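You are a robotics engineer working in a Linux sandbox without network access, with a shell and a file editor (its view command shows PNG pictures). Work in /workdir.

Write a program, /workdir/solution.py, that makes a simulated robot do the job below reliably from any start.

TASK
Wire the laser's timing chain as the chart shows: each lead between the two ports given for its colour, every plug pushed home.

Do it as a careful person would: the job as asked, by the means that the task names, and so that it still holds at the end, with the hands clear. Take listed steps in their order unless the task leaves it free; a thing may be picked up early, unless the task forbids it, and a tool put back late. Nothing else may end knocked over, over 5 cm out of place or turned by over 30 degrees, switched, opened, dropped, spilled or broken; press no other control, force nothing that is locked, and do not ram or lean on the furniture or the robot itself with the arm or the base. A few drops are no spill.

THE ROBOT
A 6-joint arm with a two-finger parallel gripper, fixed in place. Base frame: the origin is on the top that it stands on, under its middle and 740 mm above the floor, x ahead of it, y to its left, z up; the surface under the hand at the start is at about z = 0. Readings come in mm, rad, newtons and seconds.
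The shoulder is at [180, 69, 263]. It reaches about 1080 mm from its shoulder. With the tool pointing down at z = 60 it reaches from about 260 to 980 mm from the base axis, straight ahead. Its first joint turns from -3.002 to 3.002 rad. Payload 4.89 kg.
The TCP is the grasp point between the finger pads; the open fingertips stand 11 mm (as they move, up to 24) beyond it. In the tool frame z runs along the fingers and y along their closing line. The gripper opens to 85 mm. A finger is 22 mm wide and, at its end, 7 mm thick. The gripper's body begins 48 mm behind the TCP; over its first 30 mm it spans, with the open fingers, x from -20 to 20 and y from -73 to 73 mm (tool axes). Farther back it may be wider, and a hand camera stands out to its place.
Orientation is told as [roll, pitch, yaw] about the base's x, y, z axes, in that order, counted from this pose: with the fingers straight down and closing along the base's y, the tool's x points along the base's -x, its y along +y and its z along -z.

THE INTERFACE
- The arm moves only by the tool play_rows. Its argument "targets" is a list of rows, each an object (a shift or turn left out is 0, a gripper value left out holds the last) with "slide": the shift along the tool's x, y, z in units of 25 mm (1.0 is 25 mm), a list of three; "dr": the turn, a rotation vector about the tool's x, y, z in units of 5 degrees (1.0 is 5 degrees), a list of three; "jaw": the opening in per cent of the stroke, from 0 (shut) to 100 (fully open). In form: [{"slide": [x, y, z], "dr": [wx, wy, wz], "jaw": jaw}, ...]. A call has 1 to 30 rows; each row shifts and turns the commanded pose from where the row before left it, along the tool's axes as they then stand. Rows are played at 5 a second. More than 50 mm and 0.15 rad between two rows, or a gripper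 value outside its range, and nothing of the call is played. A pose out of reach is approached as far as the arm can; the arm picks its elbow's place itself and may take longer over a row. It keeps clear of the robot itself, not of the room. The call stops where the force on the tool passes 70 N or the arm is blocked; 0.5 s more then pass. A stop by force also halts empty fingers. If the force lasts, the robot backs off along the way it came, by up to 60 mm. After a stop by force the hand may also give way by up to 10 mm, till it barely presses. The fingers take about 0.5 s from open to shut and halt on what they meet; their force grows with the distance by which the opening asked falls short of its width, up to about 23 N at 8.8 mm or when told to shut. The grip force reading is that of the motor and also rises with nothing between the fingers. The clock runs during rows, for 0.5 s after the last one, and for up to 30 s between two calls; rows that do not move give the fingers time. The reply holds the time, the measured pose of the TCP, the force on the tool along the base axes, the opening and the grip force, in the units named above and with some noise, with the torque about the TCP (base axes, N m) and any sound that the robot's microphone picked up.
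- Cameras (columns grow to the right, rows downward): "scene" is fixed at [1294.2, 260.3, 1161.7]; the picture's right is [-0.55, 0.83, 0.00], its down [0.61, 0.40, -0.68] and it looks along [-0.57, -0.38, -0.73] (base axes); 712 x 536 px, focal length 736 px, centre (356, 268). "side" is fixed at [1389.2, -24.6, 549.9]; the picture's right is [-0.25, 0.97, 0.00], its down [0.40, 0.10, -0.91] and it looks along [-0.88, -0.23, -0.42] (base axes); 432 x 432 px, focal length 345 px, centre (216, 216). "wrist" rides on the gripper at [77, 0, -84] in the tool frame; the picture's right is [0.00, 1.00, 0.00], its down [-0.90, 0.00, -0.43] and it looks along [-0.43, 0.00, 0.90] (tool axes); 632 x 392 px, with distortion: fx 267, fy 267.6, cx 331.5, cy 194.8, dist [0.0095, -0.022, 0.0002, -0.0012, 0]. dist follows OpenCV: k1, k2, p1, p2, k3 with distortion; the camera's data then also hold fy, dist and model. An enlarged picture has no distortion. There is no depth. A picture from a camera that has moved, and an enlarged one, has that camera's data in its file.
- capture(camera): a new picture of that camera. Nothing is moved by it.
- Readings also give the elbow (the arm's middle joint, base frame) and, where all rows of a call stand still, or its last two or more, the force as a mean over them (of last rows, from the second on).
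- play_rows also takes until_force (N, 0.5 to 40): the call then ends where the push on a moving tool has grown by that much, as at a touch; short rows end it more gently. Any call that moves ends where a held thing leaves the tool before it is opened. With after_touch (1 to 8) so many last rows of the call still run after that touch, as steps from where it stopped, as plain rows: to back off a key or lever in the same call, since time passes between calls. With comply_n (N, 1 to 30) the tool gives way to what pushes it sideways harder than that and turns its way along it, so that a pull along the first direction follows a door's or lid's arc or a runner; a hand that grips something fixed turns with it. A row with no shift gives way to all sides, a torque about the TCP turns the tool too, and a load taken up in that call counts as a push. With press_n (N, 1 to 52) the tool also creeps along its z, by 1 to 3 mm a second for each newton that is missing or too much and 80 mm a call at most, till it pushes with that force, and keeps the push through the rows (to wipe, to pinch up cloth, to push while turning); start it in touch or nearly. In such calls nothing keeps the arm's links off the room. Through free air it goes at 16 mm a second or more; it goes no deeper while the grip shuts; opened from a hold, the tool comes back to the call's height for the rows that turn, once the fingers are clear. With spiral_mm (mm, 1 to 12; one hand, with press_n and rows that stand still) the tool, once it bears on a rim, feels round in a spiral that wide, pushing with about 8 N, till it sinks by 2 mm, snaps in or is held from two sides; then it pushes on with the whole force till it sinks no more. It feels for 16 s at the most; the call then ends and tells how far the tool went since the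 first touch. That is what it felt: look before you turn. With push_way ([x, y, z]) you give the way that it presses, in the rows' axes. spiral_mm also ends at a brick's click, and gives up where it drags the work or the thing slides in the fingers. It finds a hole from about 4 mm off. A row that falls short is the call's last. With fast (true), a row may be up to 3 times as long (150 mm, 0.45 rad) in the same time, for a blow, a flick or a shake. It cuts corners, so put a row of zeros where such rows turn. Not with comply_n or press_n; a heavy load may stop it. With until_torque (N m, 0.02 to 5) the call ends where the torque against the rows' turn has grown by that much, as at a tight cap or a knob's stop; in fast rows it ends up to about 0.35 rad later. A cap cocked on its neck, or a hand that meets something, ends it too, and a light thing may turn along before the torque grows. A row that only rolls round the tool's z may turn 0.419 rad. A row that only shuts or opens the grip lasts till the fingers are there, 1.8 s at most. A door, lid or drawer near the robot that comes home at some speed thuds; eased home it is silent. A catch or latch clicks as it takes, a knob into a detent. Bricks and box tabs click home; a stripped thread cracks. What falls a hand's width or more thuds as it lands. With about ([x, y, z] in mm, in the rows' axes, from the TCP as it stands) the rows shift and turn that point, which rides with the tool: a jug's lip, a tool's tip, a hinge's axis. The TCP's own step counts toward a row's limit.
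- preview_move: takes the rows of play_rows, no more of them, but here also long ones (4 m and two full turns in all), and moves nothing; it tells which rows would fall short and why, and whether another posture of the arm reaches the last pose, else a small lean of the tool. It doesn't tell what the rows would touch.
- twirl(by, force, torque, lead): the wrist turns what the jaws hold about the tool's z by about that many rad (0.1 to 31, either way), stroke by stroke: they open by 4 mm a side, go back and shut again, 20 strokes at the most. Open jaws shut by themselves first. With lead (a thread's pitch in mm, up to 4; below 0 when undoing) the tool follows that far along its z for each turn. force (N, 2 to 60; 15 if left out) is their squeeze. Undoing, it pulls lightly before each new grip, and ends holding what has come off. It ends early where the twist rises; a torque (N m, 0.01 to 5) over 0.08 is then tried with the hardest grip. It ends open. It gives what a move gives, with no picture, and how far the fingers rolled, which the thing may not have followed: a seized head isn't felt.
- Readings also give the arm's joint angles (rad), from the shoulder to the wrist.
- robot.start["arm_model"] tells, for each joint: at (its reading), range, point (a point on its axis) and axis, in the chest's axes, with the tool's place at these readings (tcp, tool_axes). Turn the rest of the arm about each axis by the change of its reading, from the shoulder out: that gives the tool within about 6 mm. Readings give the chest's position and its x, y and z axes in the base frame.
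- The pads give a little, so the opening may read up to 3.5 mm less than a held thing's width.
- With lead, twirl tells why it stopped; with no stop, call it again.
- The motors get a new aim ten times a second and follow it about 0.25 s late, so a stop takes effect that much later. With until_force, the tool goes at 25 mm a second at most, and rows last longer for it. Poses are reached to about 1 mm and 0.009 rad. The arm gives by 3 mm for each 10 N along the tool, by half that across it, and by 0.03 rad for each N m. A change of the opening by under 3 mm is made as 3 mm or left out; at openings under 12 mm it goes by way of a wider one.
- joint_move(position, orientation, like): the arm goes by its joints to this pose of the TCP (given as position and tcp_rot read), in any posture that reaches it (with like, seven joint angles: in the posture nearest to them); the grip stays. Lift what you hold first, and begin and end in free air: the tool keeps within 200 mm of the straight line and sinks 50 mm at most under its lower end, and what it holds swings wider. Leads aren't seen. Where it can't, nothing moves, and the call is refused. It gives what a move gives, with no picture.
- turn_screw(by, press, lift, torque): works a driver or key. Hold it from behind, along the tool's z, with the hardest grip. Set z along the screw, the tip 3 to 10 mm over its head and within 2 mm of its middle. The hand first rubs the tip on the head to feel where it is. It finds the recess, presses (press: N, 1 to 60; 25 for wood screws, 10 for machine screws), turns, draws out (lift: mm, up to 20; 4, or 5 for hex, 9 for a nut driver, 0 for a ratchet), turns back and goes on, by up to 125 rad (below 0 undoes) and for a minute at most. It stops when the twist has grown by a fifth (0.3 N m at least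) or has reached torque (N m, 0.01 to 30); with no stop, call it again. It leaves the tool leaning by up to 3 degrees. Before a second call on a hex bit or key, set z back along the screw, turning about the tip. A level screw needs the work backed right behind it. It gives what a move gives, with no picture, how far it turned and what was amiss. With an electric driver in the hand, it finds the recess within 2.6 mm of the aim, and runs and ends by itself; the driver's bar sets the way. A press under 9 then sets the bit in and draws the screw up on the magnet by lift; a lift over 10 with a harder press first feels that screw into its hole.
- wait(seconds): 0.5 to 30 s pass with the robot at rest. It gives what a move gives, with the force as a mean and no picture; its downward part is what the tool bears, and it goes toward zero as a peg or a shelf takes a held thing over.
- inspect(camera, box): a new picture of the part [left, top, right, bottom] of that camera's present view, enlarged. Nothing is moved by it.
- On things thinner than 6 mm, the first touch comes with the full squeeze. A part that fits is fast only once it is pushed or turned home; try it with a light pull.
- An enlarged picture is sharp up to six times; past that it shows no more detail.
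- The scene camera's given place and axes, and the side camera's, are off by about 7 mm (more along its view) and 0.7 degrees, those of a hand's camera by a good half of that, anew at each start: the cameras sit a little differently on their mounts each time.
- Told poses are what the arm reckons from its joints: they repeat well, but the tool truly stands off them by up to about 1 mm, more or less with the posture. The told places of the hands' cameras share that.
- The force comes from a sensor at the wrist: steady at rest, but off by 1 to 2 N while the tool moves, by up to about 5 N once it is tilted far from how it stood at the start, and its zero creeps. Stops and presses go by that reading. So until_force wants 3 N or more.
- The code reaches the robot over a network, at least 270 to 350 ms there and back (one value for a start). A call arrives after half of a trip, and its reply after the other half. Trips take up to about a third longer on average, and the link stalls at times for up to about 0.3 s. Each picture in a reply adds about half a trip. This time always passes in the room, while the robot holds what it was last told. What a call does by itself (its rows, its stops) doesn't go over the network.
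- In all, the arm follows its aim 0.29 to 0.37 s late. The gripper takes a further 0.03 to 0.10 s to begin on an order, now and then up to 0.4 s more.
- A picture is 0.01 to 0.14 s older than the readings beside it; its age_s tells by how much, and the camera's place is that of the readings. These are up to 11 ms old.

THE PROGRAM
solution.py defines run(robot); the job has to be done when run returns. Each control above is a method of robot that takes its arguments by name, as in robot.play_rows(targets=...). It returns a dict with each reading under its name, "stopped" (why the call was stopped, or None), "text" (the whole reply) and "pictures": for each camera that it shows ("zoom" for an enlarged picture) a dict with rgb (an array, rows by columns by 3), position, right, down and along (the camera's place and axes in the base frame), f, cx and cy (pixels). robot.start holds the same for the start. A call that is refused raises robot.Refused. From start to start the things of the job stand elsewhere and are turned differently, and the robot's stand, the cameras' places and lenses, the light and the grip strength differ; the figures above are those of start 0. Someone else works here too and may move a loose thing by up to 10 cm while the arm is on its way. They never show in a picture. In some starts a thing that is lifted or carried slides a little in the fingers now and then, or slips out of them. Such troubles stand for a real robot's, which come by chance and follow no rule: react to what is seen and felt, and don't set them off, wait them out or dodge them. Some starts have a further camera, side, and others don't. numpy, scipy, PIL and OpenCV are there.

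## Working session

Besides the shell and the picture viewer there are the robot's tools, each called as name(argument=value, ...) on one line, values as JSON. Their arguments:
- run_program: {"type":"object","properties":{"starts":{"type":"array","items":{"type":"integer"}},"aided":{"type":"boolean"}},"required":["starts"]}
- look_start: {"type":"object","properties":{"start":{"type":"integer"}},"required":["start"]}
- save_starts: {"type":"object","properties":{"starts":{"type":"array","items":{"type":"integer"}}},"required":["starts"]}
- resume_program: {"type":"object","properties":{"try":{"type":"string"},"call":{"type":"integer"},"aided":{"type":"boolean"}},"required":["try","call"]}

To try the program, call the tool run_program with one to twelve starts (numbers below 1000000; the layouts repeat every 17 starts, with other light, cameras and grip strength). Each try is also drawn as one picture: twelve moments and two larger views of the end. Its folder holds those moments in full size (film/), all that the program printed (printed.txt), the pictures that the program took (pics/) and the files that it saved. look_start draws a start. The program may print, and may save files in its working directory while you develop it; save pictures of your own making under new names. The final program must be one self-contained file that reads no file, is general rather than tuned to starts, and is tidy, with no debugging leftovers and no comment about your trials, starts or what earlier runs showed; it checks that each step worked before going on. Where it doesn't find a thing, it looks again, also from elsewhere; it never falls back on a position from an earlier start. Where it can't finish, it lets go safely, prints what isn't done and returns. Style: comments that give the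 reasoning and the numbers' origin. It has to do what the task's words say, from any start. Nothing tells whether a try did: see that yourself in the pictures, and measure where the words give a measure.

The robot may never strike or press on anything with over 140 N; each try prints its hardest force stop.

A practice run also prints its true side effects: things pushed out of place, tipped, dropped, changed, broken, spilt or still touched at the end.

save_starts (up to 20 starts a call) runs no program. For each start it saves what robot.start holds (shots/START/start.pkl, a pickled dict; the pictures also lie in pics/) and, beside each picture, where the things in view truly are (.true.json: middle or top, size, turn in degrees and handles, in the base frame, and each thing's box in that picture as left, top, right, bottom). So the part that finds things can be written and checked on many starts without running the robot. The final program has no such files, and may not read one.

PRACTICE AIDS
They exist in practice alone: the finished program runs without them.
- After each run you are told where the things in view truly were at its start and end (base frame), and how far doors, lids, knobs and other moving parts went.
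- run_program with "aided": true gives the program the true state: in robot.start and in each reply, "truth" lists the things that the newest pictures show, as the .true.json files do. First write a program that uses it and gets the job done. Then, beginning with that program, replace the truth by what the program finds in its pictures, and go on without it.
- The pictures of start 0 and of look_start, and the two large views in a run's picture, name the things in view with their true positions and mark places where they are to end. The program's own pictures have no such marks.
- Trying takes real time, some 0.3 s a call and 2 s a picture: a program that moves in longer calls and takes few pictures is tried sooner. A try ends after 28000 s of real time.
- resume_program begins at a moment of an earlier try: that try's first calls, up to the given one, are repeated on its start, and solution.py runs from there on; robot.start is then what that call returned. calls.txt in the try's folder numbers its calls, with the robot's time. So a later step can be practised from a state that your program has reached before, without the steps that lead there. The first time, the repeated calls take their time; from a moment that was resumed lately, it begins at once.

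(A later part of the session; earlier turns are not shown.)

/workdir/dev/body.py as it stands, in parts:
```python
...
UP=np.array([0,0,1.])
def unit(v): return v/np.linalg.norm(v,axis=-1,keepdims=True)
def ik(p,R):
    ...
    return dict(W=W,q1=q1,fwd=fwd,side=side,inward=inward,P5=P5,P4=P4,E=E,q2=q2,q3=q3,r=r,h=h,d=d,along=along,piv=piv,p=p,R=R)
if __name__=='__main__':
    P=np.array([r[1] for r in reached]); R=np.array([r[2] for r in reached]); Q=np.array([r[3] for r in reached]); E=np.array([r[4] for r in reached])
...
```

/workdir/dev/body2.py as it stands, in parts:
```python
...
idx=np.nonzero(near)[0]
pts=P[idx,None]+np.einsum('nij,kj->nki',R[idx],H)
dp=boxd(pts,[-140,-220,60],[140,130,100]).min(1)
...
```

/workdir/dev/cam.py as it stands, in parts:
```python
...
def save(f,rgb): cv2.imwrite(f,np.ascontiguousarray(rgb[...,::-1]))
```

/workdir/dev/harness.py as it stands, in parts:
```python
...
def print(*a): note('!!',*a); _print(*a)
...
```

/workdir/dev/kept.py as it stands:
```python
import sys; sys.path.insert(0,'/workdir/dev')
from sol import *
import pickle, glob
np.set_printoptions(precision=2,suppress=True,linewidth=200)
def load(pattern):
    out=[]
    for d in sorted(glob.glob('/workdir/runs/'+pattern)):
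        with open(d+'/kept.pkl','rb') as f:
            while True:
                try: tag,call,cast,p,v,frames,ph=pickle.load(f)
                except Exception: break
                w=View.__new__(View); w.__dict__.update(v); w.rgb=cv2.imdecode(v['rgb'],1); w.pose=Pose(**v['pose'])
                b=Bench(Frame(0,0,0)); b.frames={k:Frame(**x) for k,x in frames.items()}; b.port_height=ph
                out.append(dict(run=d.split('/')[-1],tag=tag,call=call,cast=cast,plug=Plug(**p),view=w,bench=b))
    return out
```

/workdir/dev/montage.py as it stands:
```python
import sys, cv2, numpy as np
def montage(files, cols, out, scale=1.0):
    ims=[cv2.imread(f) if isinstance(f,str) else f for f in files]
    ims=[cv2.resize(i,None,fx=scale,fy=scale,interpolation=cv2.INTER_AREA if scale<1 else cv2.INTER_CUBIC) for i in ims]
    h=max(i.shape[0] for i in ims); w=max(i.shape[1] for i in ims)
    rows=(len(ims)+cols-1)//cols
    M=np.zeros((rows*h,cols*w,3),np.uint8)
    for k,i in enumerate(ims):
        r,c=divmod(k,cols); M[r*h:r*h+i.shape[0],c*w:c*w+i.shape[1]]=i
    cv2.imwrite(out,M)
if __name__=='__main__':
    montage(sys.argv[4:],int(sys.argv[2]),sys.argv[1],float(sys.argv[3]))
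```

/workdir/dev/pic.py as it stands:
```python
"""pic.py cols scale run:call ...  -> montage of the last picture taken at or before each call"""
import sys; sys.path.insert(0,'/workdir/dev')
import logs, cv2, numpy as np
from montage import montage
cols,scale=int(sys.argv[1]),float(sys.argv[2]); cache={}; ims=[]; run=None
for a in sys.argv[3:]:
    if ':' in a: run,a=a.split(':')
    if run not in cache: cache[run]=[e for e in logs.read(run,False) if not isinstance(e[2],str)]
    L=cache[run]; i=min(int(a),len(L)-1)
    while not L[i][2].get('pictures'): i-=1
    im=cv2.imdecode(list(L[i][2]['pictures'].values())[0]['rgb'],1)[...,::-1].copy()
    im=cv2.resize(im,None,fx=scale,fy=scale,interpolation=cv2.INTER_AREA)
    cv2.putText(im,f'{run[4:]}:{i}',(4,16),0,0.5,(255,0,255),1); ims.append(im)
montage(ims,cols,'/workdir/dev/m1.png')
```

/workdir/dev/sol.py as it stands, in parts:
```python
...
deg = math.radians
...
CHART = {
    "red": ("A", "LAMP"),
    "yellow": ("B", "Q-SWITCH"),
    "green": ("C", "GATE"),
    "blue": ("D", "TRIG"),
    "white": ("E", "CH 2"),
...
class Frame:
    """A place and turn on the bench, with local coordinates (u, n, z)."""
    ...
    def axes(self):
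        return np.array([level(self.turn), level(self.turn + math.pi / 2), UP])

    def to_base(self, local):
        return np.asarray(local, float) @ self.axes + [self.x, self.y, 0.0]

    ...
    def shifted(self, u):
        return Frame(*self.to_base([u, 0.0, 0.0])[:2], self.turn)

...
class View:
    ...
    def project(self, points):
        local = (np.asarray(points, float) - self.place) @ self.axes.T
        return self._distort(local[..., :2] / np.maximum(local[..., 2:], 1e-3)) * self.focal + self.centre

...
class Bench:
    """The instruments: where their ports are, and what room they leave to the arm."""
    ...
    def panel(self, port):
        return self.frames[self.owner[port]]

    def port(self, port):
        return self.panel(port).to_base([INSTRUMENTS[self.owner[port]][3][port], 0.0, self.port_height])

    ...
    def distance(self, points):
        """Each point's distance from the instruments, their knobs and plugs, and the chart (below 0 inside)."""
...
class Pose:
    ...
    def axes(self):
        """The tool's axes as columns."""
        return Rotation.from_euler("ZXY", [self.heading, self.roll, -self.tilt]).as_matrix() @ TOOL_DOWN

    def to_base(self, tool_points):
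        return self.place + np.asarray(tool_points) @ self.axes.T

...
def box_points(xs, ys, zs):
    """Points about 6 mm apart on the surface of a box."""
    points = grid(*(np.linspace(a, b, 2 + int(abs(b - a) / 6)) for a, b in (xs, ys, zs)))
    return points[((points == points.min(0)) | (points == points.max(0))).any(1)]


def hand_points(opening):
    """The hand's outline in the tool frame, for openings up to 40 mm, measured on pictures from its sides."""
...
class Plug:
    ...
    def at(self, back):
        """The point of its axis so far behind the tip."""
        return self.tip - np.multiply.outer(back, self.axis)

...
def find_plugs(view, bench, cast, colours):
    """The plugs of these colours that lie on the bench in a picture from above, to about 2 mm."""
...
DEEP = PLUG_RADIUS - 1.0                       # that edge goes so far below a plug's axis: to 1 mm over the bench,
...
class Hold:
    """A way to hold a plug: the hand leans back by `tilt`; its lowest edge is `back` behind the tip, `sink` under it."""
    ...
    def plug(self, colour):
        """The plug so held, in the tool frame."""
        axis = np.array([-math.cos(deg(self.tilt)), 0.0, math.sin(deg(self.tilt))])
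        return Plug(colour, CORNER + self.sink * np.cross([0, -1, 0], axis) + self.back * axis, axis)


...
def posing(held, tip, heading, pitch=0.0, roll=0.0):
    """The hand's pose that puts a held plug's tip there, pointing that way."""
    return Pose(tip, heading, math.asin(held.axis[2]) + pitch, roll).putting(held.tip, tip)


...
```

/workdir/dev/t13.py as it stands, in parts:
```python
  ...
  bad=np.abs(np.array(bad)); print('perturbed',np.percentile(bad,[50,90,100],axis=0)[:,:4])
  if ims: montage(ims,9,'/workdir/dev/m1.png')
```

```bash
cd /workdir/dev; cat > body3.py <<'EOF'
from body import *
import sys; from sol import hand_points
P=np.array([o['p'] for o in out]); R=np.array([o['R'] for o in out]); bad=np.array([o['bad'] for o in out]); body=np.array(['body' in o['reason'] for o in out])
k=ik(P,R); sel=(np.hypot(P[:,0],P[:,1])<560)&(~bad|body); print('far bad',(body&~sel).sum())
P,R,y=P[sel],R[sel],body[sel]; k=ik(P,R); N=len(P); info=[o for o,s in zip(out,sel) if s]
def boxd(x,lo,hi):
    c=(np.add(lo,hi))/2; h=(np.subtract(hi,lo))/2; b=np.abs(x-c)-h
    return np.linalg.norm(np.maximum(b,0),axis=-1)+np.minimum(b.max(-1),0)
def segd(x,a,b):
    a=np.broadcast_to(a,(N,3))[:,None]; b=np.broadcast_to(b,(N,3))[:,None]; t=np.clip(((x-a)*(b-a)).sum(-1)/((b-a)**2).sum(-1),0,1)
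    return np.linalg.norm(x-a-t[...,None]*(b-a),axis=-1)
def line(a,b,n=8): return a[:,None]+(b-a)[:,None]*np.linspace(0,1,n)[None,:,None]
def tool(pts): return P[:,None]+np.einsum('nij,kj->nki',R,np.array(pts,float))
from sol import box_points
piv=k['piv']; S=piv+138*k['side']
mov={'forearm':line(k['E'],k['P4'],14),'w1':line(k['P4'],k['P5']),'w2':line(k['P5'],k['W']),'w3':line(k['W'],P-k['along']*110),
 'cam':tool(box_points((64,98),(-15,15),(-118,-82))[::3]),'front':tool([[-43,0,-103]]),'fing':tool([[0,s*a,z] for s in(-1,1) for a,z in((15,20),(20,0),(25,-20))]),
 'links':tool([[0,s*a,z] for s in(-1,1) for a,z in((40,-35),(55,-50),(55,-75))]),'upper':line(S,k['E']+131*k['side'],14),'elbow':line(k['E'],k['E']+131*k['side'])}
obs={'plate':lambda x:boxd(x,[-140,-220,60],[140,130,100]),'mast':lambda x:segd(x,np.array([-100,-180,100.]),np.array([-100,-180,1500.])),
 'column':lambda x:segd(x,np.array([60,0,100.]),np.array([60,0,280.])),'shoulder':lambda x:segd(x,piv+0*S,S+20*k['side']),'upper':lambda x:segd(x,S,k['E']+131*k['side']),'forearm':lambda x:segd(x,k['E'],k['P4'])}
F={(a,b):obs[b](mov[a]).min(1) for a in mov for b in obs if a!=b and (a,b) not in(('w1','forearm'),('elbow','upper'),('elbow','forearm'),('upper','shoulder'),('forearm','upper'),('upper','forearm'))}
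F['d','d']=k['d']
if __name__=='__main__':
  left=np.ones(N,bool)
  for it in range(12):
    best=None
    for key,f in F.items():
        o=np.argsort(f[left]); g=np.cumsum(np.where(y[left][o],1,-1.0)); i=g.argmax()
        if best is None or g[i]>best[0]: best=(g[i],key,f[left][o][i])
    g,key,t=best; m=left&(F[key]<=t); print(key,round(t,1),'bad',(m&y).sum(),'ok',(m&~y).sum(),'| all-ok min',F[key][~y].min().round(1)); left&=~m
  print('left bad',(left&y).sum())
  for i in np.nonzero(left&y)[0][::8]: print(info[i]['run'],info[i]['call'],info[i]['row'],P[i],k['W'][i],k['d'][i].round(),info[i]['by'])
EOF
python3 body3.py
```

```text
far bad 2
('w2', 'upper') 135.3 bad 1883 ok 101 | all-ok min 130.5
('w1', 'mast') 107.9 bad 247 ok 28 | all-ok min 100.8
('forearm', 'plate') 67.1 bad 112 ok 9 | all-ok min 59.4
('w3', 'forearm') 107.9 bad 70 ok 11 | all-ok min 101.0
('links', 'plate') 11.8 bad 66 ok 12 | all-ok min 9.3
('forearm', 'column') 138.5 bad 58 ok 7 | all-ok min 134.3
('cam', 'plate') -12.5 bad 14 ok 0 | all-ok min -12.3
('forearm', 'mast') 85.6 bad 14 ok 2 | all-ok min 81.6
('w3', 'upper') 164.7 bad 12 ok 4 | all-ok min 159.1
('fing', 'plate') 7.2 bad 7 ok 2 | all-ok min 6.4
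('fing', 'forearm') 131.3 bad 4 ok 0 | all-ok min 129.5
('w3', 'plate') 53.6 bad 2 ok 0 | all-ok min 55.5
left bad 449
006_start0 56 10 [  98.5 -394.7   60.1] [  98.  -292.8  279.6] 173.0 (12.0, 0.0)
006_start4 90 6 [  -3.6 -336.8   65.7] [  90.4 -286.8  283. ] 162.0 (26.0, 0.0)
006_start7 31 15 [ 227.3 -213.5  172.9] [ 244.5 -145.7  404.6] 151.0 (3.0, 0.0)
007_start2 80 10 [ 130.3 -309.2   67.7] [ 275.6 -180.3  212.1] 182.0 (13.0, 0.0)
007_start2 123 10 [ 191.9 -311.9   58.9] [ 403.9 -209.5  115.2] 318.0 (20.0, 0.0)
007_start4 28 3 [ -39.6 -301.7  158. ] [  34.9 -266.   385.5] 164.0 (20.0, 0.175)
007_start4 150 7 [ -22.5 -341.1   73.4] [ 106.6 -288.7  271.3] 172.0 (10.0, 0.0)
011_start0 14 14 [  99.5 -371.9   60.9] [  99.9 -345.4  301.4] 223.0 (3.0, 0.0)
011_start0 52 28 [ 108.9 -328.8   57.2] [ 224.3 -252.8  256. ] 179.0 (6.0, 0.0)
011_start0 64 23 [ 111.4 -342.5   55. ] [ 255.8 -250.7  226.2] 205.0 (5.0, 0.0)
011_start0 113 3 [ 100.8 -383.2   60.5] [ 104.2 -323.5  295. ] 201.0 (12.0, 0.0)
011_start0 128 23 [ 110.4 -322.2   58.6] [ 193.2 -250.4  274.4] 156.0 (3.0, 0.0)
011_start0 143 4 [ 116.9 -381.4   50.3] [ 315.8 -300.1  161.7] 291.0 (6.0, 0.0)
011_start0 168 3 [  47.6 -431.    61.3] [  48.5 -404.5  301.8] 284.0 (55.0, 0.0)
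011_start0 201 2 [  46.8 -486.9   60.7] [  48.4 -411.   290.5] 293.0 (16.0, 0.0)
011_start0 244 3 [  70.1 -417.1   45.4] [ 306.9 -416.4   95.3] 411.0 (15.0, 0.0)
011_start0 259 15 [  55.5 -317.6   59.8] [ 117.6 -274.3  289.7] 149.0 (4.0, 0.0)
011_start0 272 15 [  60.1 -316.2   57.6] [ 177.8 -256.5  260.4] 157.0 (6.0, 0.0)
011_start0 303 2 [  55.1 -407.7   58.3] [ 110.6 -292.9  264. ] 187.0 (6.0, 0.0)
011_start0 498 3 [ -23.3 -533.7  171.9] [  -5.  -514.5  412.5] 425.0 (3.0, 0.017)
011_start0 637 9 [ 114.2 -244.8   52.6] [ 302.1 -205.3  199.9] 195.0 (5.0, 0.0)
011_start0 684 20 [ 122.3 -229.2   44.4] [ 358.2 -250.3   94.1] 340.0 (3.0, 0.0)
011_start0 725 10 [ 112.9 -249.3   52.3] [ 299.5 -193.4  195.9] 185.0 (5.0, 0.0)
011_start0 800 15 [ 166.6 -238.3   57. ] [ 293.6 -202.9  259.9] 179.0 (4.0, 0.0)
020_start0 63 13 [ 134.9 -344.5   97.4] [ 135.  -266.3  326.4] 151.0 (7.0, 0.0)
020_start1 90 12 [ 100.5 -359.7   60.3] [ 100.6 -276.9  287.7] 151.0 (17.0, 0.0)
020_start1 581 16 [ 146.  -292.8   88.1] [ 251.4 -205.2  287.6] 151.0 (5.0, 0.0)
020_start3 88 10 [ 109.3 -322.    83.9] [ 192.3 -244.5  297.6] 150.0 (11.0, 0.017)
021_start1 476 8 [ 279.6 -176.5  124.6] [ 244.4 -172.3  363.9] 149.0 (3.0, 0.052)
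021_start1 824 8 [ 275.1 -180.6  124.5] [ 239.3 -178.7  363.9] 150.0 (3.0, 0.035)
021_start11 125 8 [ 100.  -313.3   91.7] [ 268.2 -191.8  216.2] 183.0 (8.0, 0.017)
021_start11 647 13 [ 220.1 -213.9   87.2] [ 220.1 -213.9  329.2] 147.0 (3.0, 0.017)
021_start11 678 6 [ 192.2 -249.5   24.7] [ 192.2 -249.5  266.7] 149.0 (7.0, 0.0)
021_start11 727 11 [ 187.7 -250.8   24.7] [ 187.7 -250.8  266.7] 148.0 (18.0, 0.0)
021_start11 740 6 [ 191.6 -250.2   24.7] [ 191.6 -250.2  266.7] 149.0 (8.0, 0.0)
021_start11 753 8 [ 190.8 -256.5   89.2] [ 137.2 -255.9  325.2] 148.0 (10.0, 0.087)
021_start11 782 11 [ 188.2 -251.6   24.7] [ 188.2 -251.6  266.7] 149.0 (8.0, 0.0)
021_start11 841 11 [ 187.2 -250.9   24.7] [ 187.2 -250.9  266.7] 147.0 (17.0, 0.0)
021_start11 869 8 [ 190.4 -256.6   89.2] [ 136.6 -256.2  325.2] 148.0 (7.0, 0.07)
021_start11 893 11 [ 187.7 -250.6   24.7] [ 187.7 -250.6  266.7] 147.0 (17.0, 0.0)
021_start11 926 9 [ 168.  -254.    69.7] [ 168.  -254.   311.7] 149.0 (5.0, 0.035)
021_start11 987 12 [ 195.6 -173.4   31.7] [ 232.4 -224.1  265.5] 154.0 (4.0, 0.0)
021_start11 1025 10 [ 232.7 -224.2   24.7] [ 232.7 -224.2  266.7] 149.0 (8.0, 0.0)
021_start11 1045 20 [ 262.2 -111.6   28.5] [325.4 -91.7 261.2] 148.0 (1.0, 0.07)
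021_start11 1115 12 [ 197.  -172.    31.7] [ 233.1 -223.2  265.5] 154.0 (5.0, 0.0)
021_start11 1183 12 [ 197.1 -172.3   31.7] [ 233.1 -223.5  265.5] 154.0 (5.0, 0.0)
021_start11 1249 12 [ 197.  -172.7   31.7] [ 233.  -223.9  265.5] 154.0 (4.0, 0.0)
021_start11 1315 12 [ 197.5 -172.9   31.7] [ 233.5 -224.1  265.5] 155.0 (4.0, 0.0)
021_start11 1382 12 [ 196.6 -172.7   31.7] [ 233.4 -223.4  265.5] 154.0 (4.0, 0.0)
021_start3 404 18 [ 175.8 -386.    64.1] [ 103.9 -297.1  277.4] 173.0 (4.0, 0.0)
021_start3 840 18 [ 175.8 -386.2   64.2] [ 103.7 -297.9  277.7] 174.0 (6.0, 0.0)
021_start5 506 4 [419.9 -42.4  82.7] [334.8 -50.6 309.1] 150.0 (4.0, 0.017)
021_start5 764 6 [ 396.2 -102.7   82.4] [ 310.6 -120.5  308. ] 148.0 (9.0, 0.052)
021_start8 479 8 [ 383.1 -155.4   83.8] [ 314.8 -105.5  310.6] 148.0 (11.0, 0.07)
021_start8 692 4 [ 378.7 -165.3   81.9] [ 294.7 -151.8  308.4] 150.0 (8.0, 0.052)
021_start8 828 4 [ 378.7 -163.2   82.6] [ 294.5 -150.4  309.1] 149.0 (10.0, 0.07)
021_start9 507 10 [ 285.1 -280.8   84.7] [ 210.4 -235.4  310.4] 150.0 (18.0, 0.122)
```

```bash
cd /workdir/dev; cat > body4.py <<'EOF'
from body import *
from scipy.optimize import least_squares
P=np.array([o['p'] for o in out]); R=np.array([o['R'] for o in out]); bad=np.array([o['bad'] for o in out]); body=np.array(['body' in o['reason'] for o in out])
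sel=(np.hypot(P[:,0],P[:,1])<560)&(~bad|body)
P,R,y=P[sel],R[sel],body[sel]; info=[o for o,s in zip(out,sel) if s]
def boxd(x,lo,hi):
    c=(np.add(lo,hi))/2; h=(np.subtract(hi,lo))/2; b=np.abs(x-c)-h
    return np.linalg.norm(np.maximum(b,0),axis=-1)+np.minimum(b.max(-1),0)
def segd(x,a,b):
    a=np.atleast_2d(a)[:,None]; b=np.atleast_2d(b)[:,None]; t=np.clip(((x-a)*(b-a)).sum(-1)/((b-a)**2).sum(-1),0,1)
    return np.linalg.norm(x-a-t[...,None]*(b-a),axis=-1)
def line(a,b,n=8): return a[:,None]+(b-a)[:,None]*np.linspace(0,1,n)[None,:,None]
X0=dict(w2a=10,w2b=10,w1a=0,w1b=0,w3a=20,w3b=100,fa=0,fs=0,us=138,ua=0,mx=-100,my=-180,px=140,py=-220,pz=100,cz=280,
  w2_upper=135,w3_upper=120,w1_mast=108,f_mast=86,w2_mast=100,f_plate=67,w3_plate=54,w1_plate=60,w3_f=108,f_col=138,w1_col=120,link_plate=12,cam_plate=10,fing_plate=7,camx=60,camz=-100,ly=55,lz=-60,cam_f=60,link_f=60,cam_upper=70,cam_col=80,link_col=80)
names=list(X0)
def terms(x,k):
    q=dict(zip(names,x)); P,R=k['p'],k['R']; piv=k['piv']; side=k['side']
    def tool(pts): return P[:,None]+np.einsum('nij,kj->nki',R,np.array(pts,float))
    fdir=unit(k['P4']-k['E']); fA=k['E']+q['fs']*side; fB=k['P4']+fdir*q['fa']+q['fs']*side
    f=line(fB-fdir*250,fB,8); w1=line(k['P4']-side*q['w1a'],k['P5']+side*q['w1b'],5); w2=line(k['P5']+k['inward']*q['w2a'],k['W']-k['inward']*q['w2b'],4)
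    w3=line(k['W']-k['along']*q['w3a'],k['W']+k['along']*q['w3b'],5)
    cam=tool([[q['camx'],0,q['camz']]]); link=tool([[0,s*q['ly'],z] for s in(-1,0,1) for z in(q['lz']+20,q['lz']-20)]); fing=tool([[0,s*20,10] for s in(-1,1)])
    udir=unit(k['E']-piv-7*side); S=piv+q['us']*side
    upper=lambda x:segd(x,S-udir*q['ua'],S+udir*425).min(1)
    mast=lambda x:np.hypot(x[...,0]-q['mx'],x[...,1]-q['my']).min(1)
    plate=lambda x:boxd(x,[-140,q['py'],60],[q['px'],130,q['pz']]).min(1)
    col=lambda x:segd(x,np.array([60,0,100.]),np.array([60,0,q['cz']])).min(1)
    fore=lambda x:segd(x,fA,fB).min(1)
    T=dict(w2_upper=upper(w2),w3_upper=upper(w3),w1_mast=mast(w1),f_mast=mast(f),w2_mast=mast(w2),f_plate=plate(f),w3_plate=plate(w3),w1_plate=plate(w1),w3_f=fore(w3),f_col=col(f),w1_col=col(w1),
      link_plate=plate(link),cam_plate=plate(cam),fing_plate=plate(fing),cam_f=fore(cam),link_f=fore(link),cam_upper=upper(cam),cam_col=col(cam),link_col=col(link))
    return list(T),np.stack([T[n]-q[n] for n in T],1)
x0=np.array(list(X0.values()),float)
if __name__=='__main__':
    k=ik(P,R); tn,c=terms(x0,k); c=c.min(1)
    rng=np.random.default_rng(0)
    use=(y&(c>-25))|(~y&(c<25)&(rng.random(len(c))<0.7)); print(use.sum())
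    kk=ik(P[use],R[use]); yy=y[use]; x=x0.copy()
    for soft in (6,3,1.5):
        def res(x):
            T=terms(x,kk)[1]; m=T.min(1); c=m-soft*np.log(np.exp(-(T-m[:,None])/soft).sum(1))
            z=np.where(yy,c,-c)/soft
            return np.append(np.sqrt(np.log1p(np.logaddexp(0,z))),(x-x0)/25)
        x=least_squares(res,x,diff_step=None,x_scale=10,max_nfev=20).x
        tn,T=terms(x,k); c=T.min(1)
        print(soft,'bad but clear>0,3,8:',[(y&(c>t)).sum() for t in(0,3,8)],'ok but <0,-3,-8',[(~y&(c<t)).sum() for t in(0,-3,-8)])
    print({n:round(v) for n,v in zip(names,x)})
    print({n:int((y&(T.argmin(1)==i)&(c<3)).sum()) for i,n in enumerate(tn)})
    for i in np.nonzero(y&(c>5))[0][::5]: print(info[i]['run'],info[i]['call'],info[i]['row'],P[i],k['W'][i],c[i].round(),tn[T[i].argmin()],info[i]['by'])
    np.save('bodyx.npy',x)
EOF
time python3 body4.py
```

```text
10868
6 bad but clear>0,3,8: [np.int64(729), np.int64(467), np.int64(215)] ok but <0,-3,-8 [np.int64(100), np.int64(32), np.int64(4)]
3 bad but clear>0,3,8: [np.int64(505), np.int64(147), np.int64(8)] ok but <0,-3,-8 [np.int64(223), np.int64(30), np.int64(4)]
1.5 bad but clear>0,3,8: [np.int64(318), np.int64(35), np.int64(9)] ok but <0,-3,-8 [np.int64(243), np.int64(36), np.int64(4)]
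{'w2a': -9, 'w2b': 10, 'w1a': 10, 'w1b': -5, 'w3a': 20, 'w3b': 137, 'fa': -1, 'fs': -21, 'us': 137, 'ua': 0, 'mx': -98, 'my': -168, 'px': 141, 'py': -205, 'pz': 96, 'cz': 251, 'w2_upper': 144, 'w3_upper': 120, 'w1_mast': 100, 'f_mast': 80, 'w2_mast': 100, 'f_plate': 63, 'w3_plate': 57, 'w1_plate': 75, 'w3_f': 107, 'f_col': 148, 'w1_col': 120, 'link_plate': 30, 'cam_plate': 31, 'fing_plate': 7, 'camx': 77, 'camz': -100, 'ly': 46, 'lz': -66, 'cam_f': 33, 'link_f': 69, 'cam_upper': 70, 'cam_col': 80, 'link_col': 80}
{'w2_upper': 2028, 'w3_upper': 0, 'w1_mast': 250, 'f_mast': 83, 'w2_mast': 4, 'f_plate': 1, 'w3_plate': 4, 'w1_plate': 109, 'w3_f': 29, 'f_col': 79, 'w1_col': 0, 'link_plate': 185, 'cam_plate': 73, 'fing_plate': 0, 'cam_f': 3, 'link_f': 55, 'cam_upper': 0, 'cam_col': 0, 'link_col': 0}
007_start2 87 8 [ 205.7 -298.4   74.8] [ 298.6 -142.1  234.5] 8.0 f_col (5.0, 0.0)
011_start0 341 30 [  67.4 -287.6   50.5] [ 273.9 -244.6  169. ] 9.0 w3_plate (3.0, 0.0)
020_start0 500 16 [ 163.2 -223.7   92.3] [ 191.4 -301.5  319.7] 15.0 fing_plate (14.0, 0.07)
real	2m51.050s
user	2m58.353s
sys	0m0.296s
```

```bash
cd /workdir/dev; cat > downs.py <<'EOF'
"""downs.py run a b [cols scale]: the pictures from above between these calls, with findings"""
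from kept import *
from montage import montage
run,a,b=sys.argv[1],int(sys.argv[2]),int(sys.argv[3]); cols=int(sys.argv[4]) if len(sys.argv)>4 else 3; sc=float(sys.argv[5]) if len(sys.argv)>5 else 0.9
ims=[]
for k in load(run):
    if k['tag']=='down' and a<=k['call']<=b:
        v=k['view']; im=v.rgb.copy(); k['bench'].filled=v.filled
        for p in find_plugs(v,k['bench'],k['cast'],CHART):
            q=v.project(p.at(np.array([0,29.]))).round().astype(int); cv2.line(im,tuple(q[0]),tuple(q[1]),(255,0,255),1); cv2.putText(im,f'{p.colour[0]}{p.score:.2f}',tuple(q[0]),0,0.5,(0,255,255),1)
        im=cv2.resize(im,None,fx=sc,fy=sc,interpolation=cv2.INTER_AREA); cv2.putText(im,str(k['call']),(4,16),0,0.5,(255,0,255),1); ims.append(im)
montage(ims[:12],cols,'/workdir/dev/m1.png'); print(len(ims))
EOF
python3 downs.py 021_start10 0 210
```

```text
12
```

View /workdir/dev/m1.png

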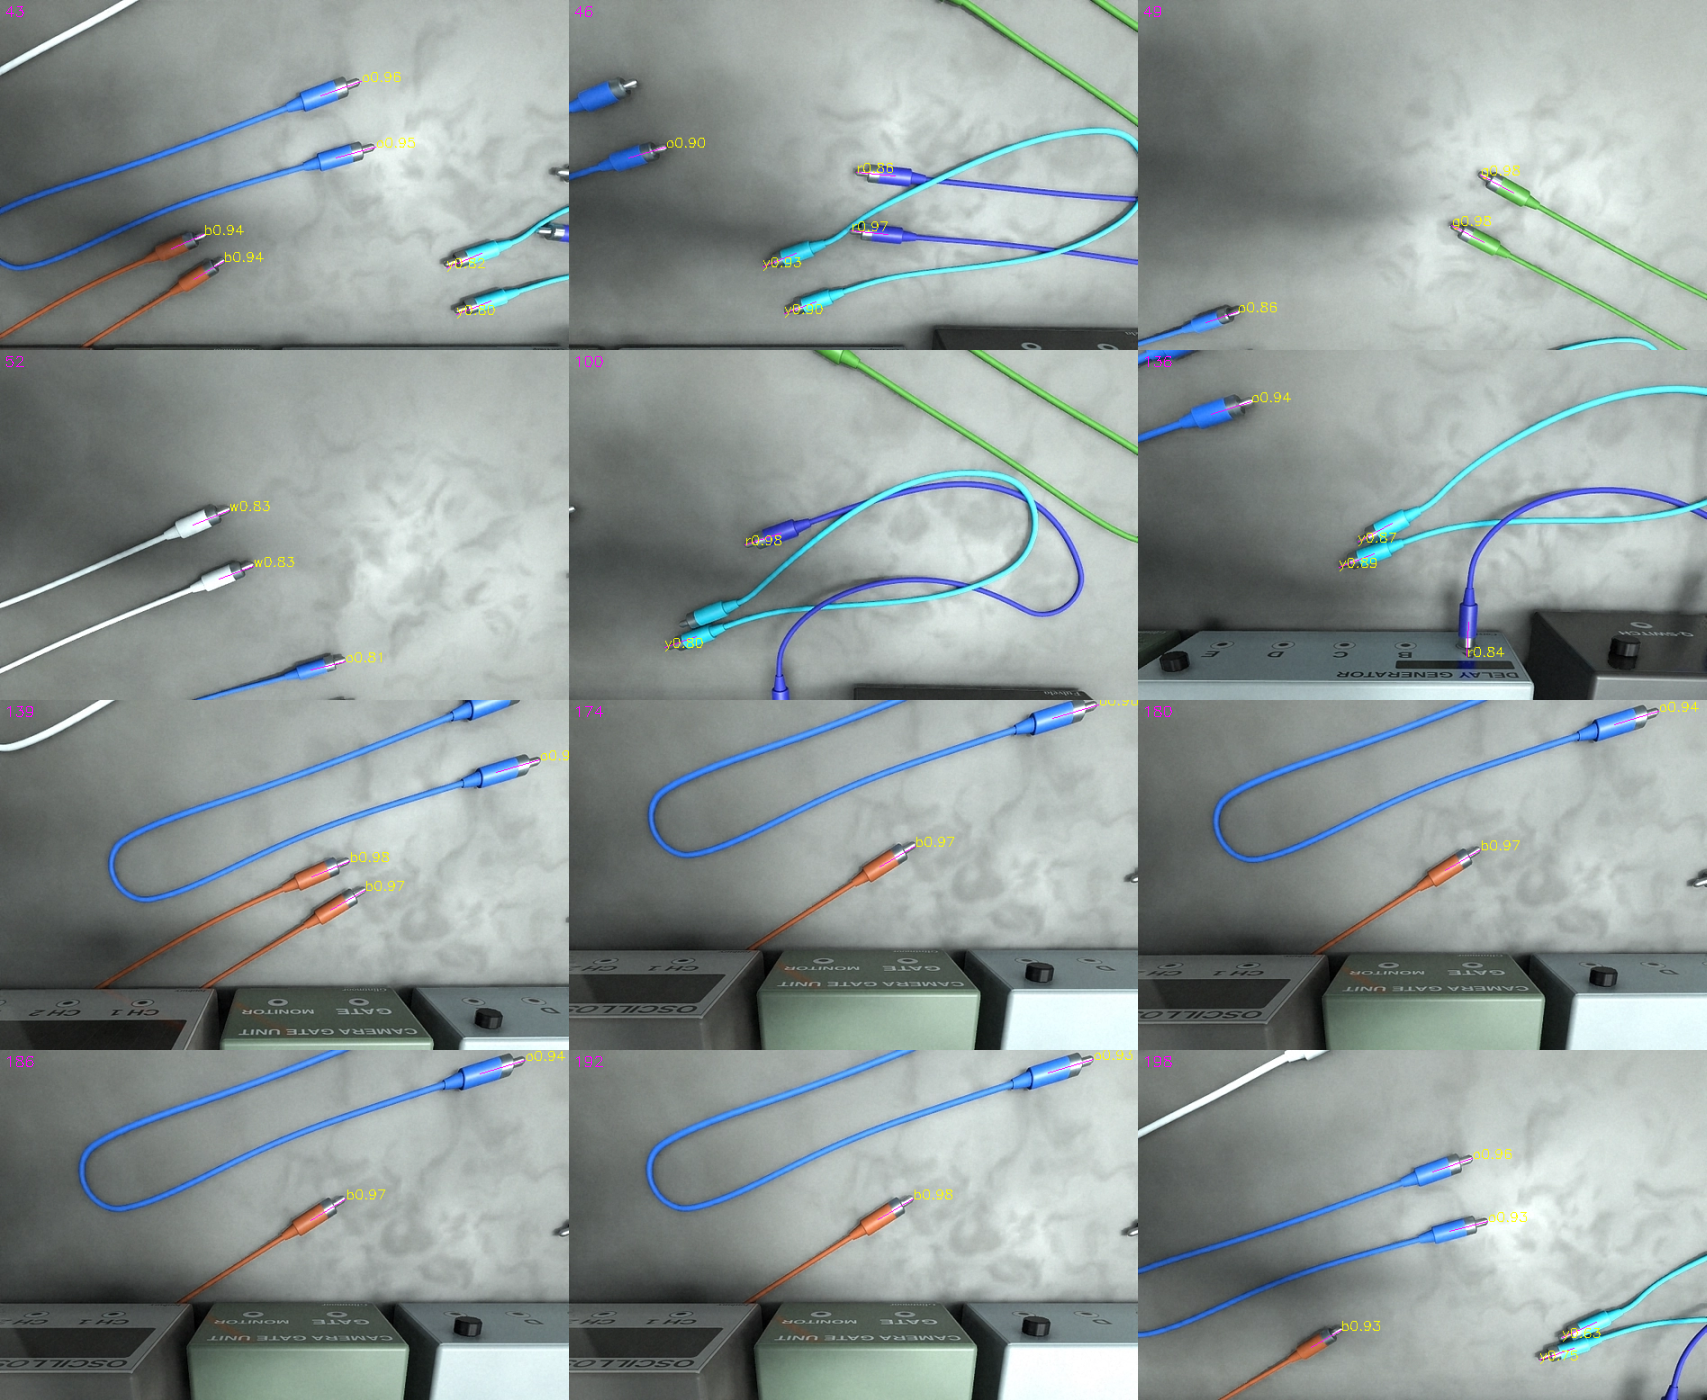

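```bash
cd /workdir/dev; sed -i 's/im=v.rgb.copy(); /im=v.rgb[...,::-1].copy(); /' downs.py; python3 pic.py 4 0.72 021_start3:919 931 021_start5:878 890 021_start8:263 273 285 370 382 421 433 021_start9:99 111 367 379 391
```

```text
(no output)
```

View /workdir/dev/m1.png

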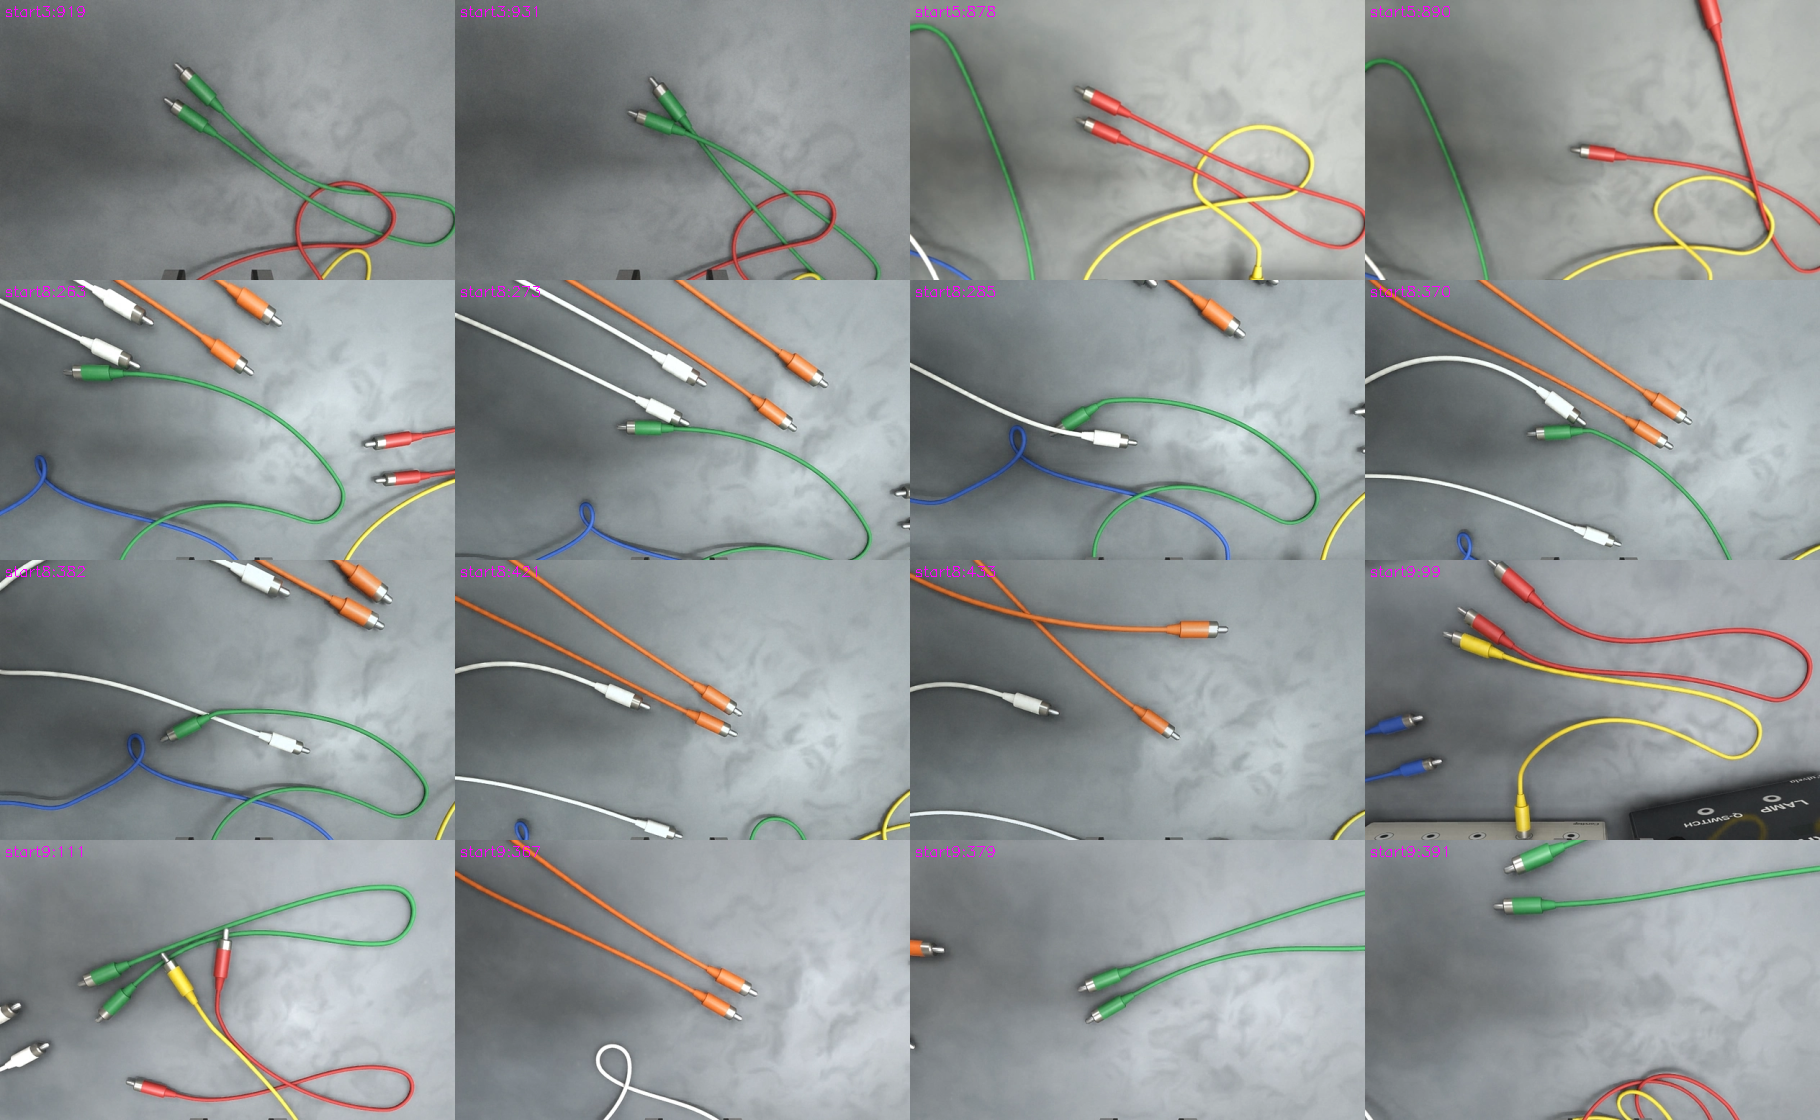

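```bash
cd /workdir; ls shots | tr '\n' ' '; ls shots/7 shots/7/pics; python3 -c "
import json
for s in (7,4,2):
    t=json.load(open(f'shots/{s}/pics/000_scene.true.json'))
    print(s)
    for x in (t if isinstance(t,list) else t.get('things',t)): 
        if 'plug' not in x['name']: print('  ',json.dumps(x)[:260])
"; cat dev/info.py | head -30; cat dev/exp_survey.py; grep -h "frames\|Frame" runs/010_start1[0-2]/printed.txt | head
```

```text
0 1 10 11 12 13 14 15 16 17 19 2 21 24 3 34 36 38 4 41 5 6 7 8 9 shots/7:
pics
start.pkl

shots/7/pics:
000_scene.json
000_scene.png
000_scene.true.json
000_side.json
000_side.png
000_side.true.json
000_wrist.json
000_wrist.png
000_wrist.true.json
7
   {"name": "green lead", "centre": [838.0, -11.0, 3.0], "corners": [[705.0, 17.0, 6.0], [703.0, -26.0, 6.0], [955.0, -33.0, 2.0], [956.0, 1.0, 2.0]], "top_z": 6.0, "box": [194, 396, 332, 520]}
   {"name": "white lead", "centre": [245.0, -24.0, 3.0], "corners": [[363.0, 52.0, 6.0], [130.0, -56.0, 2.0], [146.0, -86.0, 2.0], [374.0, 8.0, 7.0]], "top_z": 7.0, "box": [451, 208, 502, 305]}
   {"name": "red lead", "centre": [622.0, -248.0, 3.0], "corners": [[492.0, -213.0, 6.0], [483.0, -256.0, 6.0], [738.0, -278.0, 2.0], [741.0, -247.0, 2.0]], "top_z": 6.0, "box": [211, 251, 329, 334]}
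   {"name": "orange lead", "centre": [317.0, -2.0, 4.0], "corners": [[218.0, 68.0, 3.0], [206.0, 40.0, 2.0], [426.0, -81.0, 6.0], [448.0, -42.0, 6.0]], "top_z": 7.0, "box": [401, 256, 524, 304]}
   {"name": "yellow lead", "centre": [815.0, -228.0, 3.0], "corners": [[682.0, -195.0, 6.0], [680.0, -244.0, 7.0], [932.0, -254.0, 2.0], [933.0, -221.0, 2.0]], "top_z": 7.0, "box": [128, 313, 262, 413]}
   {"name": "blue lead", "centre": [236.0, -205.0, 3.0], "corners": [[122.0, -175.0, 2.0], [118.0, -208.0, 2.0], [368.0, -242.0, 6.0], [372.0, -199.0, 6.0]], "top_z": 6.0, "box": [363, 174, 460, 237]}
4
   {"name": "green lead", "centre": [505.0, -556.0, 3.0], "corners": [[446.0, -433.0, 6.0], [411.0, -458.0, 6.0], [558.0, -662.0, 2.0], [586.0, -643.0, 2.0]], "top_z": 6.0, "box": [317, 352, 385, 405]}
   {"name": "white lead", "centre": [198.0, -111.0, 3.0], "corners": [[160.0, 2.0, 2.0], [130.0, -13.0, 2.0], [239.0, -241.0, 6.0], [277.0, -221.0, 6.0]], "top_z": 6.0, "box": [427, 279, 487, 313]}
   {"name": "red lead", "centre": [297.0, -598.0, 3.0], "corners": [[251.0, -466.0, 6.0], [216.0, -493.0, 6.0], [344.0, -708.0, 6.0], [370.0, -693.0, 3.0]], "top_z": 6.0, "box": [288, 315, 359, 358]}
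   {"name": "orange lead", "centre": [111.0, -240.0, 3.0], "corners": [[46.0, -141.0, 2.0], [20.0, -163.0, 2.0], [183.0, -355.0, 6.0], [216.0, -327.0, 6.0]], "top_z": 6.0, "box": [388, 270, 435, 307]}
   {"name": "yellow lead", "centre": [325.0, -775.0, 3.0], "corners": [[316.0, -638.0, 6.0], [272.0, -650.0, 6.0], [336.0, -893.0, 2.0], [366.0, -889.0, 2.0]], "top_z": 6.0, "box": [226, 333, 310, 368]}
   {"name": "blue lead", "centre": [-44.0, -316.0, 3.0], "corners": [[89.0, -346.0, 6.0], [-147.0, -257.0, 2.0], [-160.0, -288.0, 2.0], [73.0, -386.0, 6.0]], "top_z": 6.0, "box": [369, 245, 391, 285]}
2
   {"name": "green lead", "centre": [699.0, 75.0, 3.0], "corners": [[786.0, 156.0, 2.0], [576.0, 16.0, 6.0], [601.0, -19.0, 6.0], [805.0, 128.0, 2.0]], "top_z": 6.0, "box": [348, 406, 403, 536]}
   {"name": "white lead", "centre": [254.0, -31.0, 3.0], "corners": [[140.0, 4.0, 2.0], [135.0, -30.0, 2.0], [383.0, -72.0, 6.0], [390.0, -30.0, 6.0]], "top_z": 6.0, "box": [441, 272, 545, 339]}
   {"name": "red lead", "centre": [648.0, -178.0, 3.0], "corners": [[515.0, -153.0, 6.0], [513.0, -195.0, 6.0], [765.0, -199.0, 2.0], [766.0, -165.0, 2.0]], "top_z": 6.0, "box": [252, 322, 366, 409]}
   {"name": "orange lead", "centre": [167.0, -181.0, 3.0], "corners": [[296.0, -136.0, 6.0], [48.0, -184.0, 2.0], [54.0, -217.0, 2.0], [303.0, -179.0, 6.0]], "top_z": 6.0, "box": [431, 217, 497, 282]}
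   {"name": "yellow lead", "centre": [726.0, -287.0, 3.0], "corners": [[843.0, -269.0, 2.0], [599.0, -263.0, 6.0], [586.0, -304.0, 6.0], [842.0, -303.0, 2.0]], "top_z": 6.0, "box": [188, 309, 299, 396]}
   {"name": "blue lead", "centre": [192.0, -314.0, 3.0], "corners": [[315.0, -277.0, 6.0], [73.0, -308.0, 2.0], [74.0, -338.0, 2.0], [332.0, -316.0, 6.0]], "top_z": 6.0, "box": [377, 183, 460, 248]}
import pickle, json, numpy as np
np.set_printoptions(precision=2,suppress=True,linewidth=200)
for s in range(17):
    d=pickle.load(open(f'shots/{s}/start.pkl','rb'))
    print(s,d['position'],d['tcp_rot'],d['joint angles'],d['chest position'])
    for k,p in d['pictures'].items():
        print('    ',k,p['rgb'].shape,p['position'],round(p['f'],1),p['cx'],p['cy'],p.get('dist'), p['along'])
def run(robot):
    arm=Arm(robot)
    bench=survey(arm)
    row=bench.row
    print('err',np.degrees(arm.camera_error[:3]),arm.camera_error[3:],'row',round(row.x,1),round(row.y,1),round(math.degrees(row.turn),2),'base at',row.to_local([0,0,0]))
    arm.grip(13)
    for p,h in [([380,-200,200],-150),([420,-100,60],-140),([200,-330,200],-170)]:
        if abs(row.turn)<.3 and p[1]<-300: continue
        ok=arm.travel([Pose(np.array(p,float),deg(h),deg(30))]); v=arm.look(); print(ok,p)
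    arm.travel([Pose(row.to_base([-100,110,90]),row.inward,deg(15))])
    import re
    for port in ['TRIG','CH 2','CH 1']:
        print(port)
        for tilt in (5,12,18,25,32,40):
            out=[]
            for roll in (0,15,30,45,55,65,75,85):
                f=bench.panel(port); g=np.array([0,0,FINGER_END]); P=Pose(np.zeros(3),f.inward,deg(tilt),deg(-roll))
                end=P.putting(g,bench.port(port)+f.axes[1]*20); pre=end.moved(f.axes[1]*14)
                way=[arm.unwound(w) for w in [replace(pre,place=row.to_base([-100,90,70])),pre.moved(f.axes[0]*100+[0,0,20]),pre,end]]
                steps=arm._steps(arm.aim,way,50,.3)
                t=robot.preview_move(targets=arm._rows(arm.aim,steps))['text']
                m=re.search(r'short by ([\d.]+)',t); rows=re.search(r'row ([\d, ]+)\(',t)
                last=rows and int(rows.group(1).split(',')[-1])==len(steps)
                out.append('%-16s'%((('X' if last else 'p')+m.group(1)[:-2]+('A' if 'another' in t else '')+('b' if 'body' in t else '?') if m else 'OK')+' c%d'%arm.clearance(end,hand_points(13))))
            print('%3d'%tilt,''.join(out))
```

```bash
cd /workdir/dev; cat > scan7.py <<'EOF'
import sys
from sol import *
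import body4, body
from body import unit as U
x=np.load('bodyx.npy')
def ik(p,R,sh=1,wr=1,el=1):
    along=R[...,2]; W=p-along*242.0
    piv=np.array([60,0,263.]); X,Y=(W-piv)[...,0],(W-piv)[...,1]
    a=np.arcsin(np.minimum(134/np.hypot(X,Y),1)); q1=np.arctan2(Y,X)-(a if sh>0 else np.pi-a)
    fwd=np.stack([np.cos(q1),np.sin(q1),0*q1],-1); side=np.stack([-np.sin(q1),np.cos(q1),0*q1],-1)
    inward=wr*U(np.cross(side,along)); P5=W+100*inward; P4=P5-127*side
    r=((P4-piv)*fwd).sum(-1); h=(P4-piv)[...,2]; d=np.hypot(r,h)
    a=np.arctan2(h,r)+el*np.arccos(np.clip((425**2+d*d-392**2)/(2*425*d),-1,1))
    E=piv+7*side+425*(np.cos(a)[...,None]*fwd+np.sin(a)[...,None]*UP)
    return dict(W=W,q1=q1,side=side,inward=inward,P5=P5,P4=P4,E=E,d=d,along=along,piv=piv,p=p,R=R)
LAY={2:(51,-355,0),7:(96,-261,0),4:(-145,-286,-45),8:(101,-386,0),11:(48,-431,0)}
L=int(sys.argv[1]); port=sys.argv[2]; tx,ty,t=LAY[L]; b=Bench(Frame(tx,ty,deg(t)).shifted(445)); H=hand_points(16)
f=b.panel(port)
for back in (39,44,50):
  print('back',back)
  for tilt in (0,3,6,9,12,16,20,27,35):
    line=''
    for roll in (0,-15,-30,-45,-55,-65,-75,-85):
        held=Hold(tilt,back,DEEP).plug('red'); ps=[posing(held,b.port(port)+f.axes[1]*g,f.inward,roll=deg(roll)) for g in(-9,2)]
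        P=np.array([p.place for p in ps]); R=np.array([p.axes for p in ps]); pts=ps[0].to_base(H)
        hc=min(b.distance(pts).min(),pts[H[:,2]<-13,2].min()); best=None
        for sh,wr in ((1,1),(1,-1),(-1,1),(-1,-1)):
            k=ik(P,R,sh,wr,sh); tn,T=body4.terms(x,k); T=T.min(0)
            balls=np.concatenate([k['W'],k['P5'],k['P4']]); bc=min(b.distance(balls).min(),balls[:,2].min())-55
            s=min(T.min(),bc)
            if best is None or s>best[0]+3: best=(s,sh,wr,tn[T.argmin()] if T.min()<bc else 'ball')
        line+='%-21s'%('%d/%d %s%s%s'%(hc,best[0],'+-'[best[1]<0],'+-'[best[2]<0],best[3][:8]) if hc>-3 else '.')
    print('%3d'%tilt,line)
EOF
python3 scan7.py 7 TRIG
```

```text
back 39
  0 .                    .                    .                    .                    .                    .                    .                    .                    
  3 .                    .                    .                    .                    .                    .                    .                    .                    
  6 .                    .                    .                    .                    .                    .                    .                    .                    
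  9 0/-28 -+w2_upper     .                    .                    .                    .                    .                    .                    .                    
 12 3/-45 -+w2_upper     -1/-16 +-link_pla    .                    .                    .                    .                    .                    .                    
 16 5/-72 +-w1_mast      2/-28 +-w2_upper     -2/-24 +-link_pla    -2/-23 ++link_pla    -2/-19 ++link_pla    -2/-15 ++link_pla    .                    .                    
 20 8/-104 +-w2_upper    7/-48 +-w2_upper     5/-28 +-link_pla     5/-28 +-link_pla     5/-22 ++link_pla     4/-17 ++link_pla     .                    .                    
 27 10/-123 ++w2_upper   10/-94 +-w2_upper    10/-31 +-link_pla    10/-31 +-link_pla    10/-26 +-ball        3/-18 ++link_pla     .                    .                    
 35 11/-100 ++w2_upper   11/-122 +-w2_upper   11/-49 +-w2_upper    11/-35 +-cam_plat    11/-28 +-cam_plat    1/-23 -+cam_plat     .                    .                    
back 44
  0 .                    .                    .                    .                    .                    .                    .                    .                    
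  3 -2/-10 -+link_pla    .                    .                    .                    .                    .                    .                    .                    
  6 1/-18 -+w2_upper     .                    .                    .                    .                    .                    .                    .                    
  9 4/-34 -+w2_upper     -2/-17 +-link_pla    .                    .                    .                    .                    .                    .                    
 12 7/-51 -+w2_upper     0/-20 +-link_pla     .                    .                    .                    .                    .                    .                    
 16 10/-77 +-w2_upper    3/-34 +-w2_upper     2/-28 +-link_pla     2/-28 ++link_pla     2/-21 ++link_pla     2/-16 ++link_pla     .                    .                    
 20 13/-119 +-w2_upper   11/-54 +-w2_upper    10/-30 +-link_pla    10/-29 +-link_pla    10/-22 ++link_pla    4/-17 ++link_pla     .                    .                    
 27 15/-120 ++w2_upper   15/-104 +-w2_upper   15/-31 +-link_pla    15/-31 +-link_pla    15/-24 -+link_pla    3/-18 ++link_pla     .                    .                    
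 35 16/-96 ++w2_upper    16/-121 +-w2_upper   16/-52 +-w2_upper    16/-35 +-cam_plat    13/-28 +-cam_plat    1/-23 -+cam_plat     .                    .                    
back 50
  0 -2/-12 -+link_pla    .                    .                    .                    .                    .                    .                    .                    
  3 0/-15 -+link_pla     .                    .                    .                    .                    .                    .                    .                    
  6 2/-25 -+w2_upper     .                    .                    .                    .                    .                    .                    .                    
  9 5/-42 -+w2_upper     -2/-21 +-link_pla    .                    .                    .                    .                    .                    .                    
 12 8/-60 -+w2_upper     0/-22 +-link_pla     0/-29 +-link_pla     0/-28 ++link_pla     0/-21 ++link_pla     0/-16 ++link_pla     .                    .                    
 16 14/-89 +-w2_upper    8/-40 +-w2_upper     8/-29 +-link_pla     8/-29 ++link_pla     8/-21 ++link_pla     5/-16 ++link_pla     .                    .                    
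 20 19/-121 --w2_upper   17/-62 +-w2_upper    16/-30 +-link_pla    16/-29 +-link_pla    16/-22 ++link_pla    4/-17 ++link_pla     .                    .                    
 27 21/-115 ++w2_upper   21/-119 +-w2_upper   21/-31 +-link_pla    21/-31 +-link_pla    16/-24 -+link_pla    3/-18 ++link_pla     .                    .                    
 35 22/-91 ++w2_upper    22/-118 +-w2_upper   22/-56 +-w2_upper    22/-35 +-cam_plat    13/-28 +-cam_plat    1/-23 -+cam_plat     .                    .                    
```

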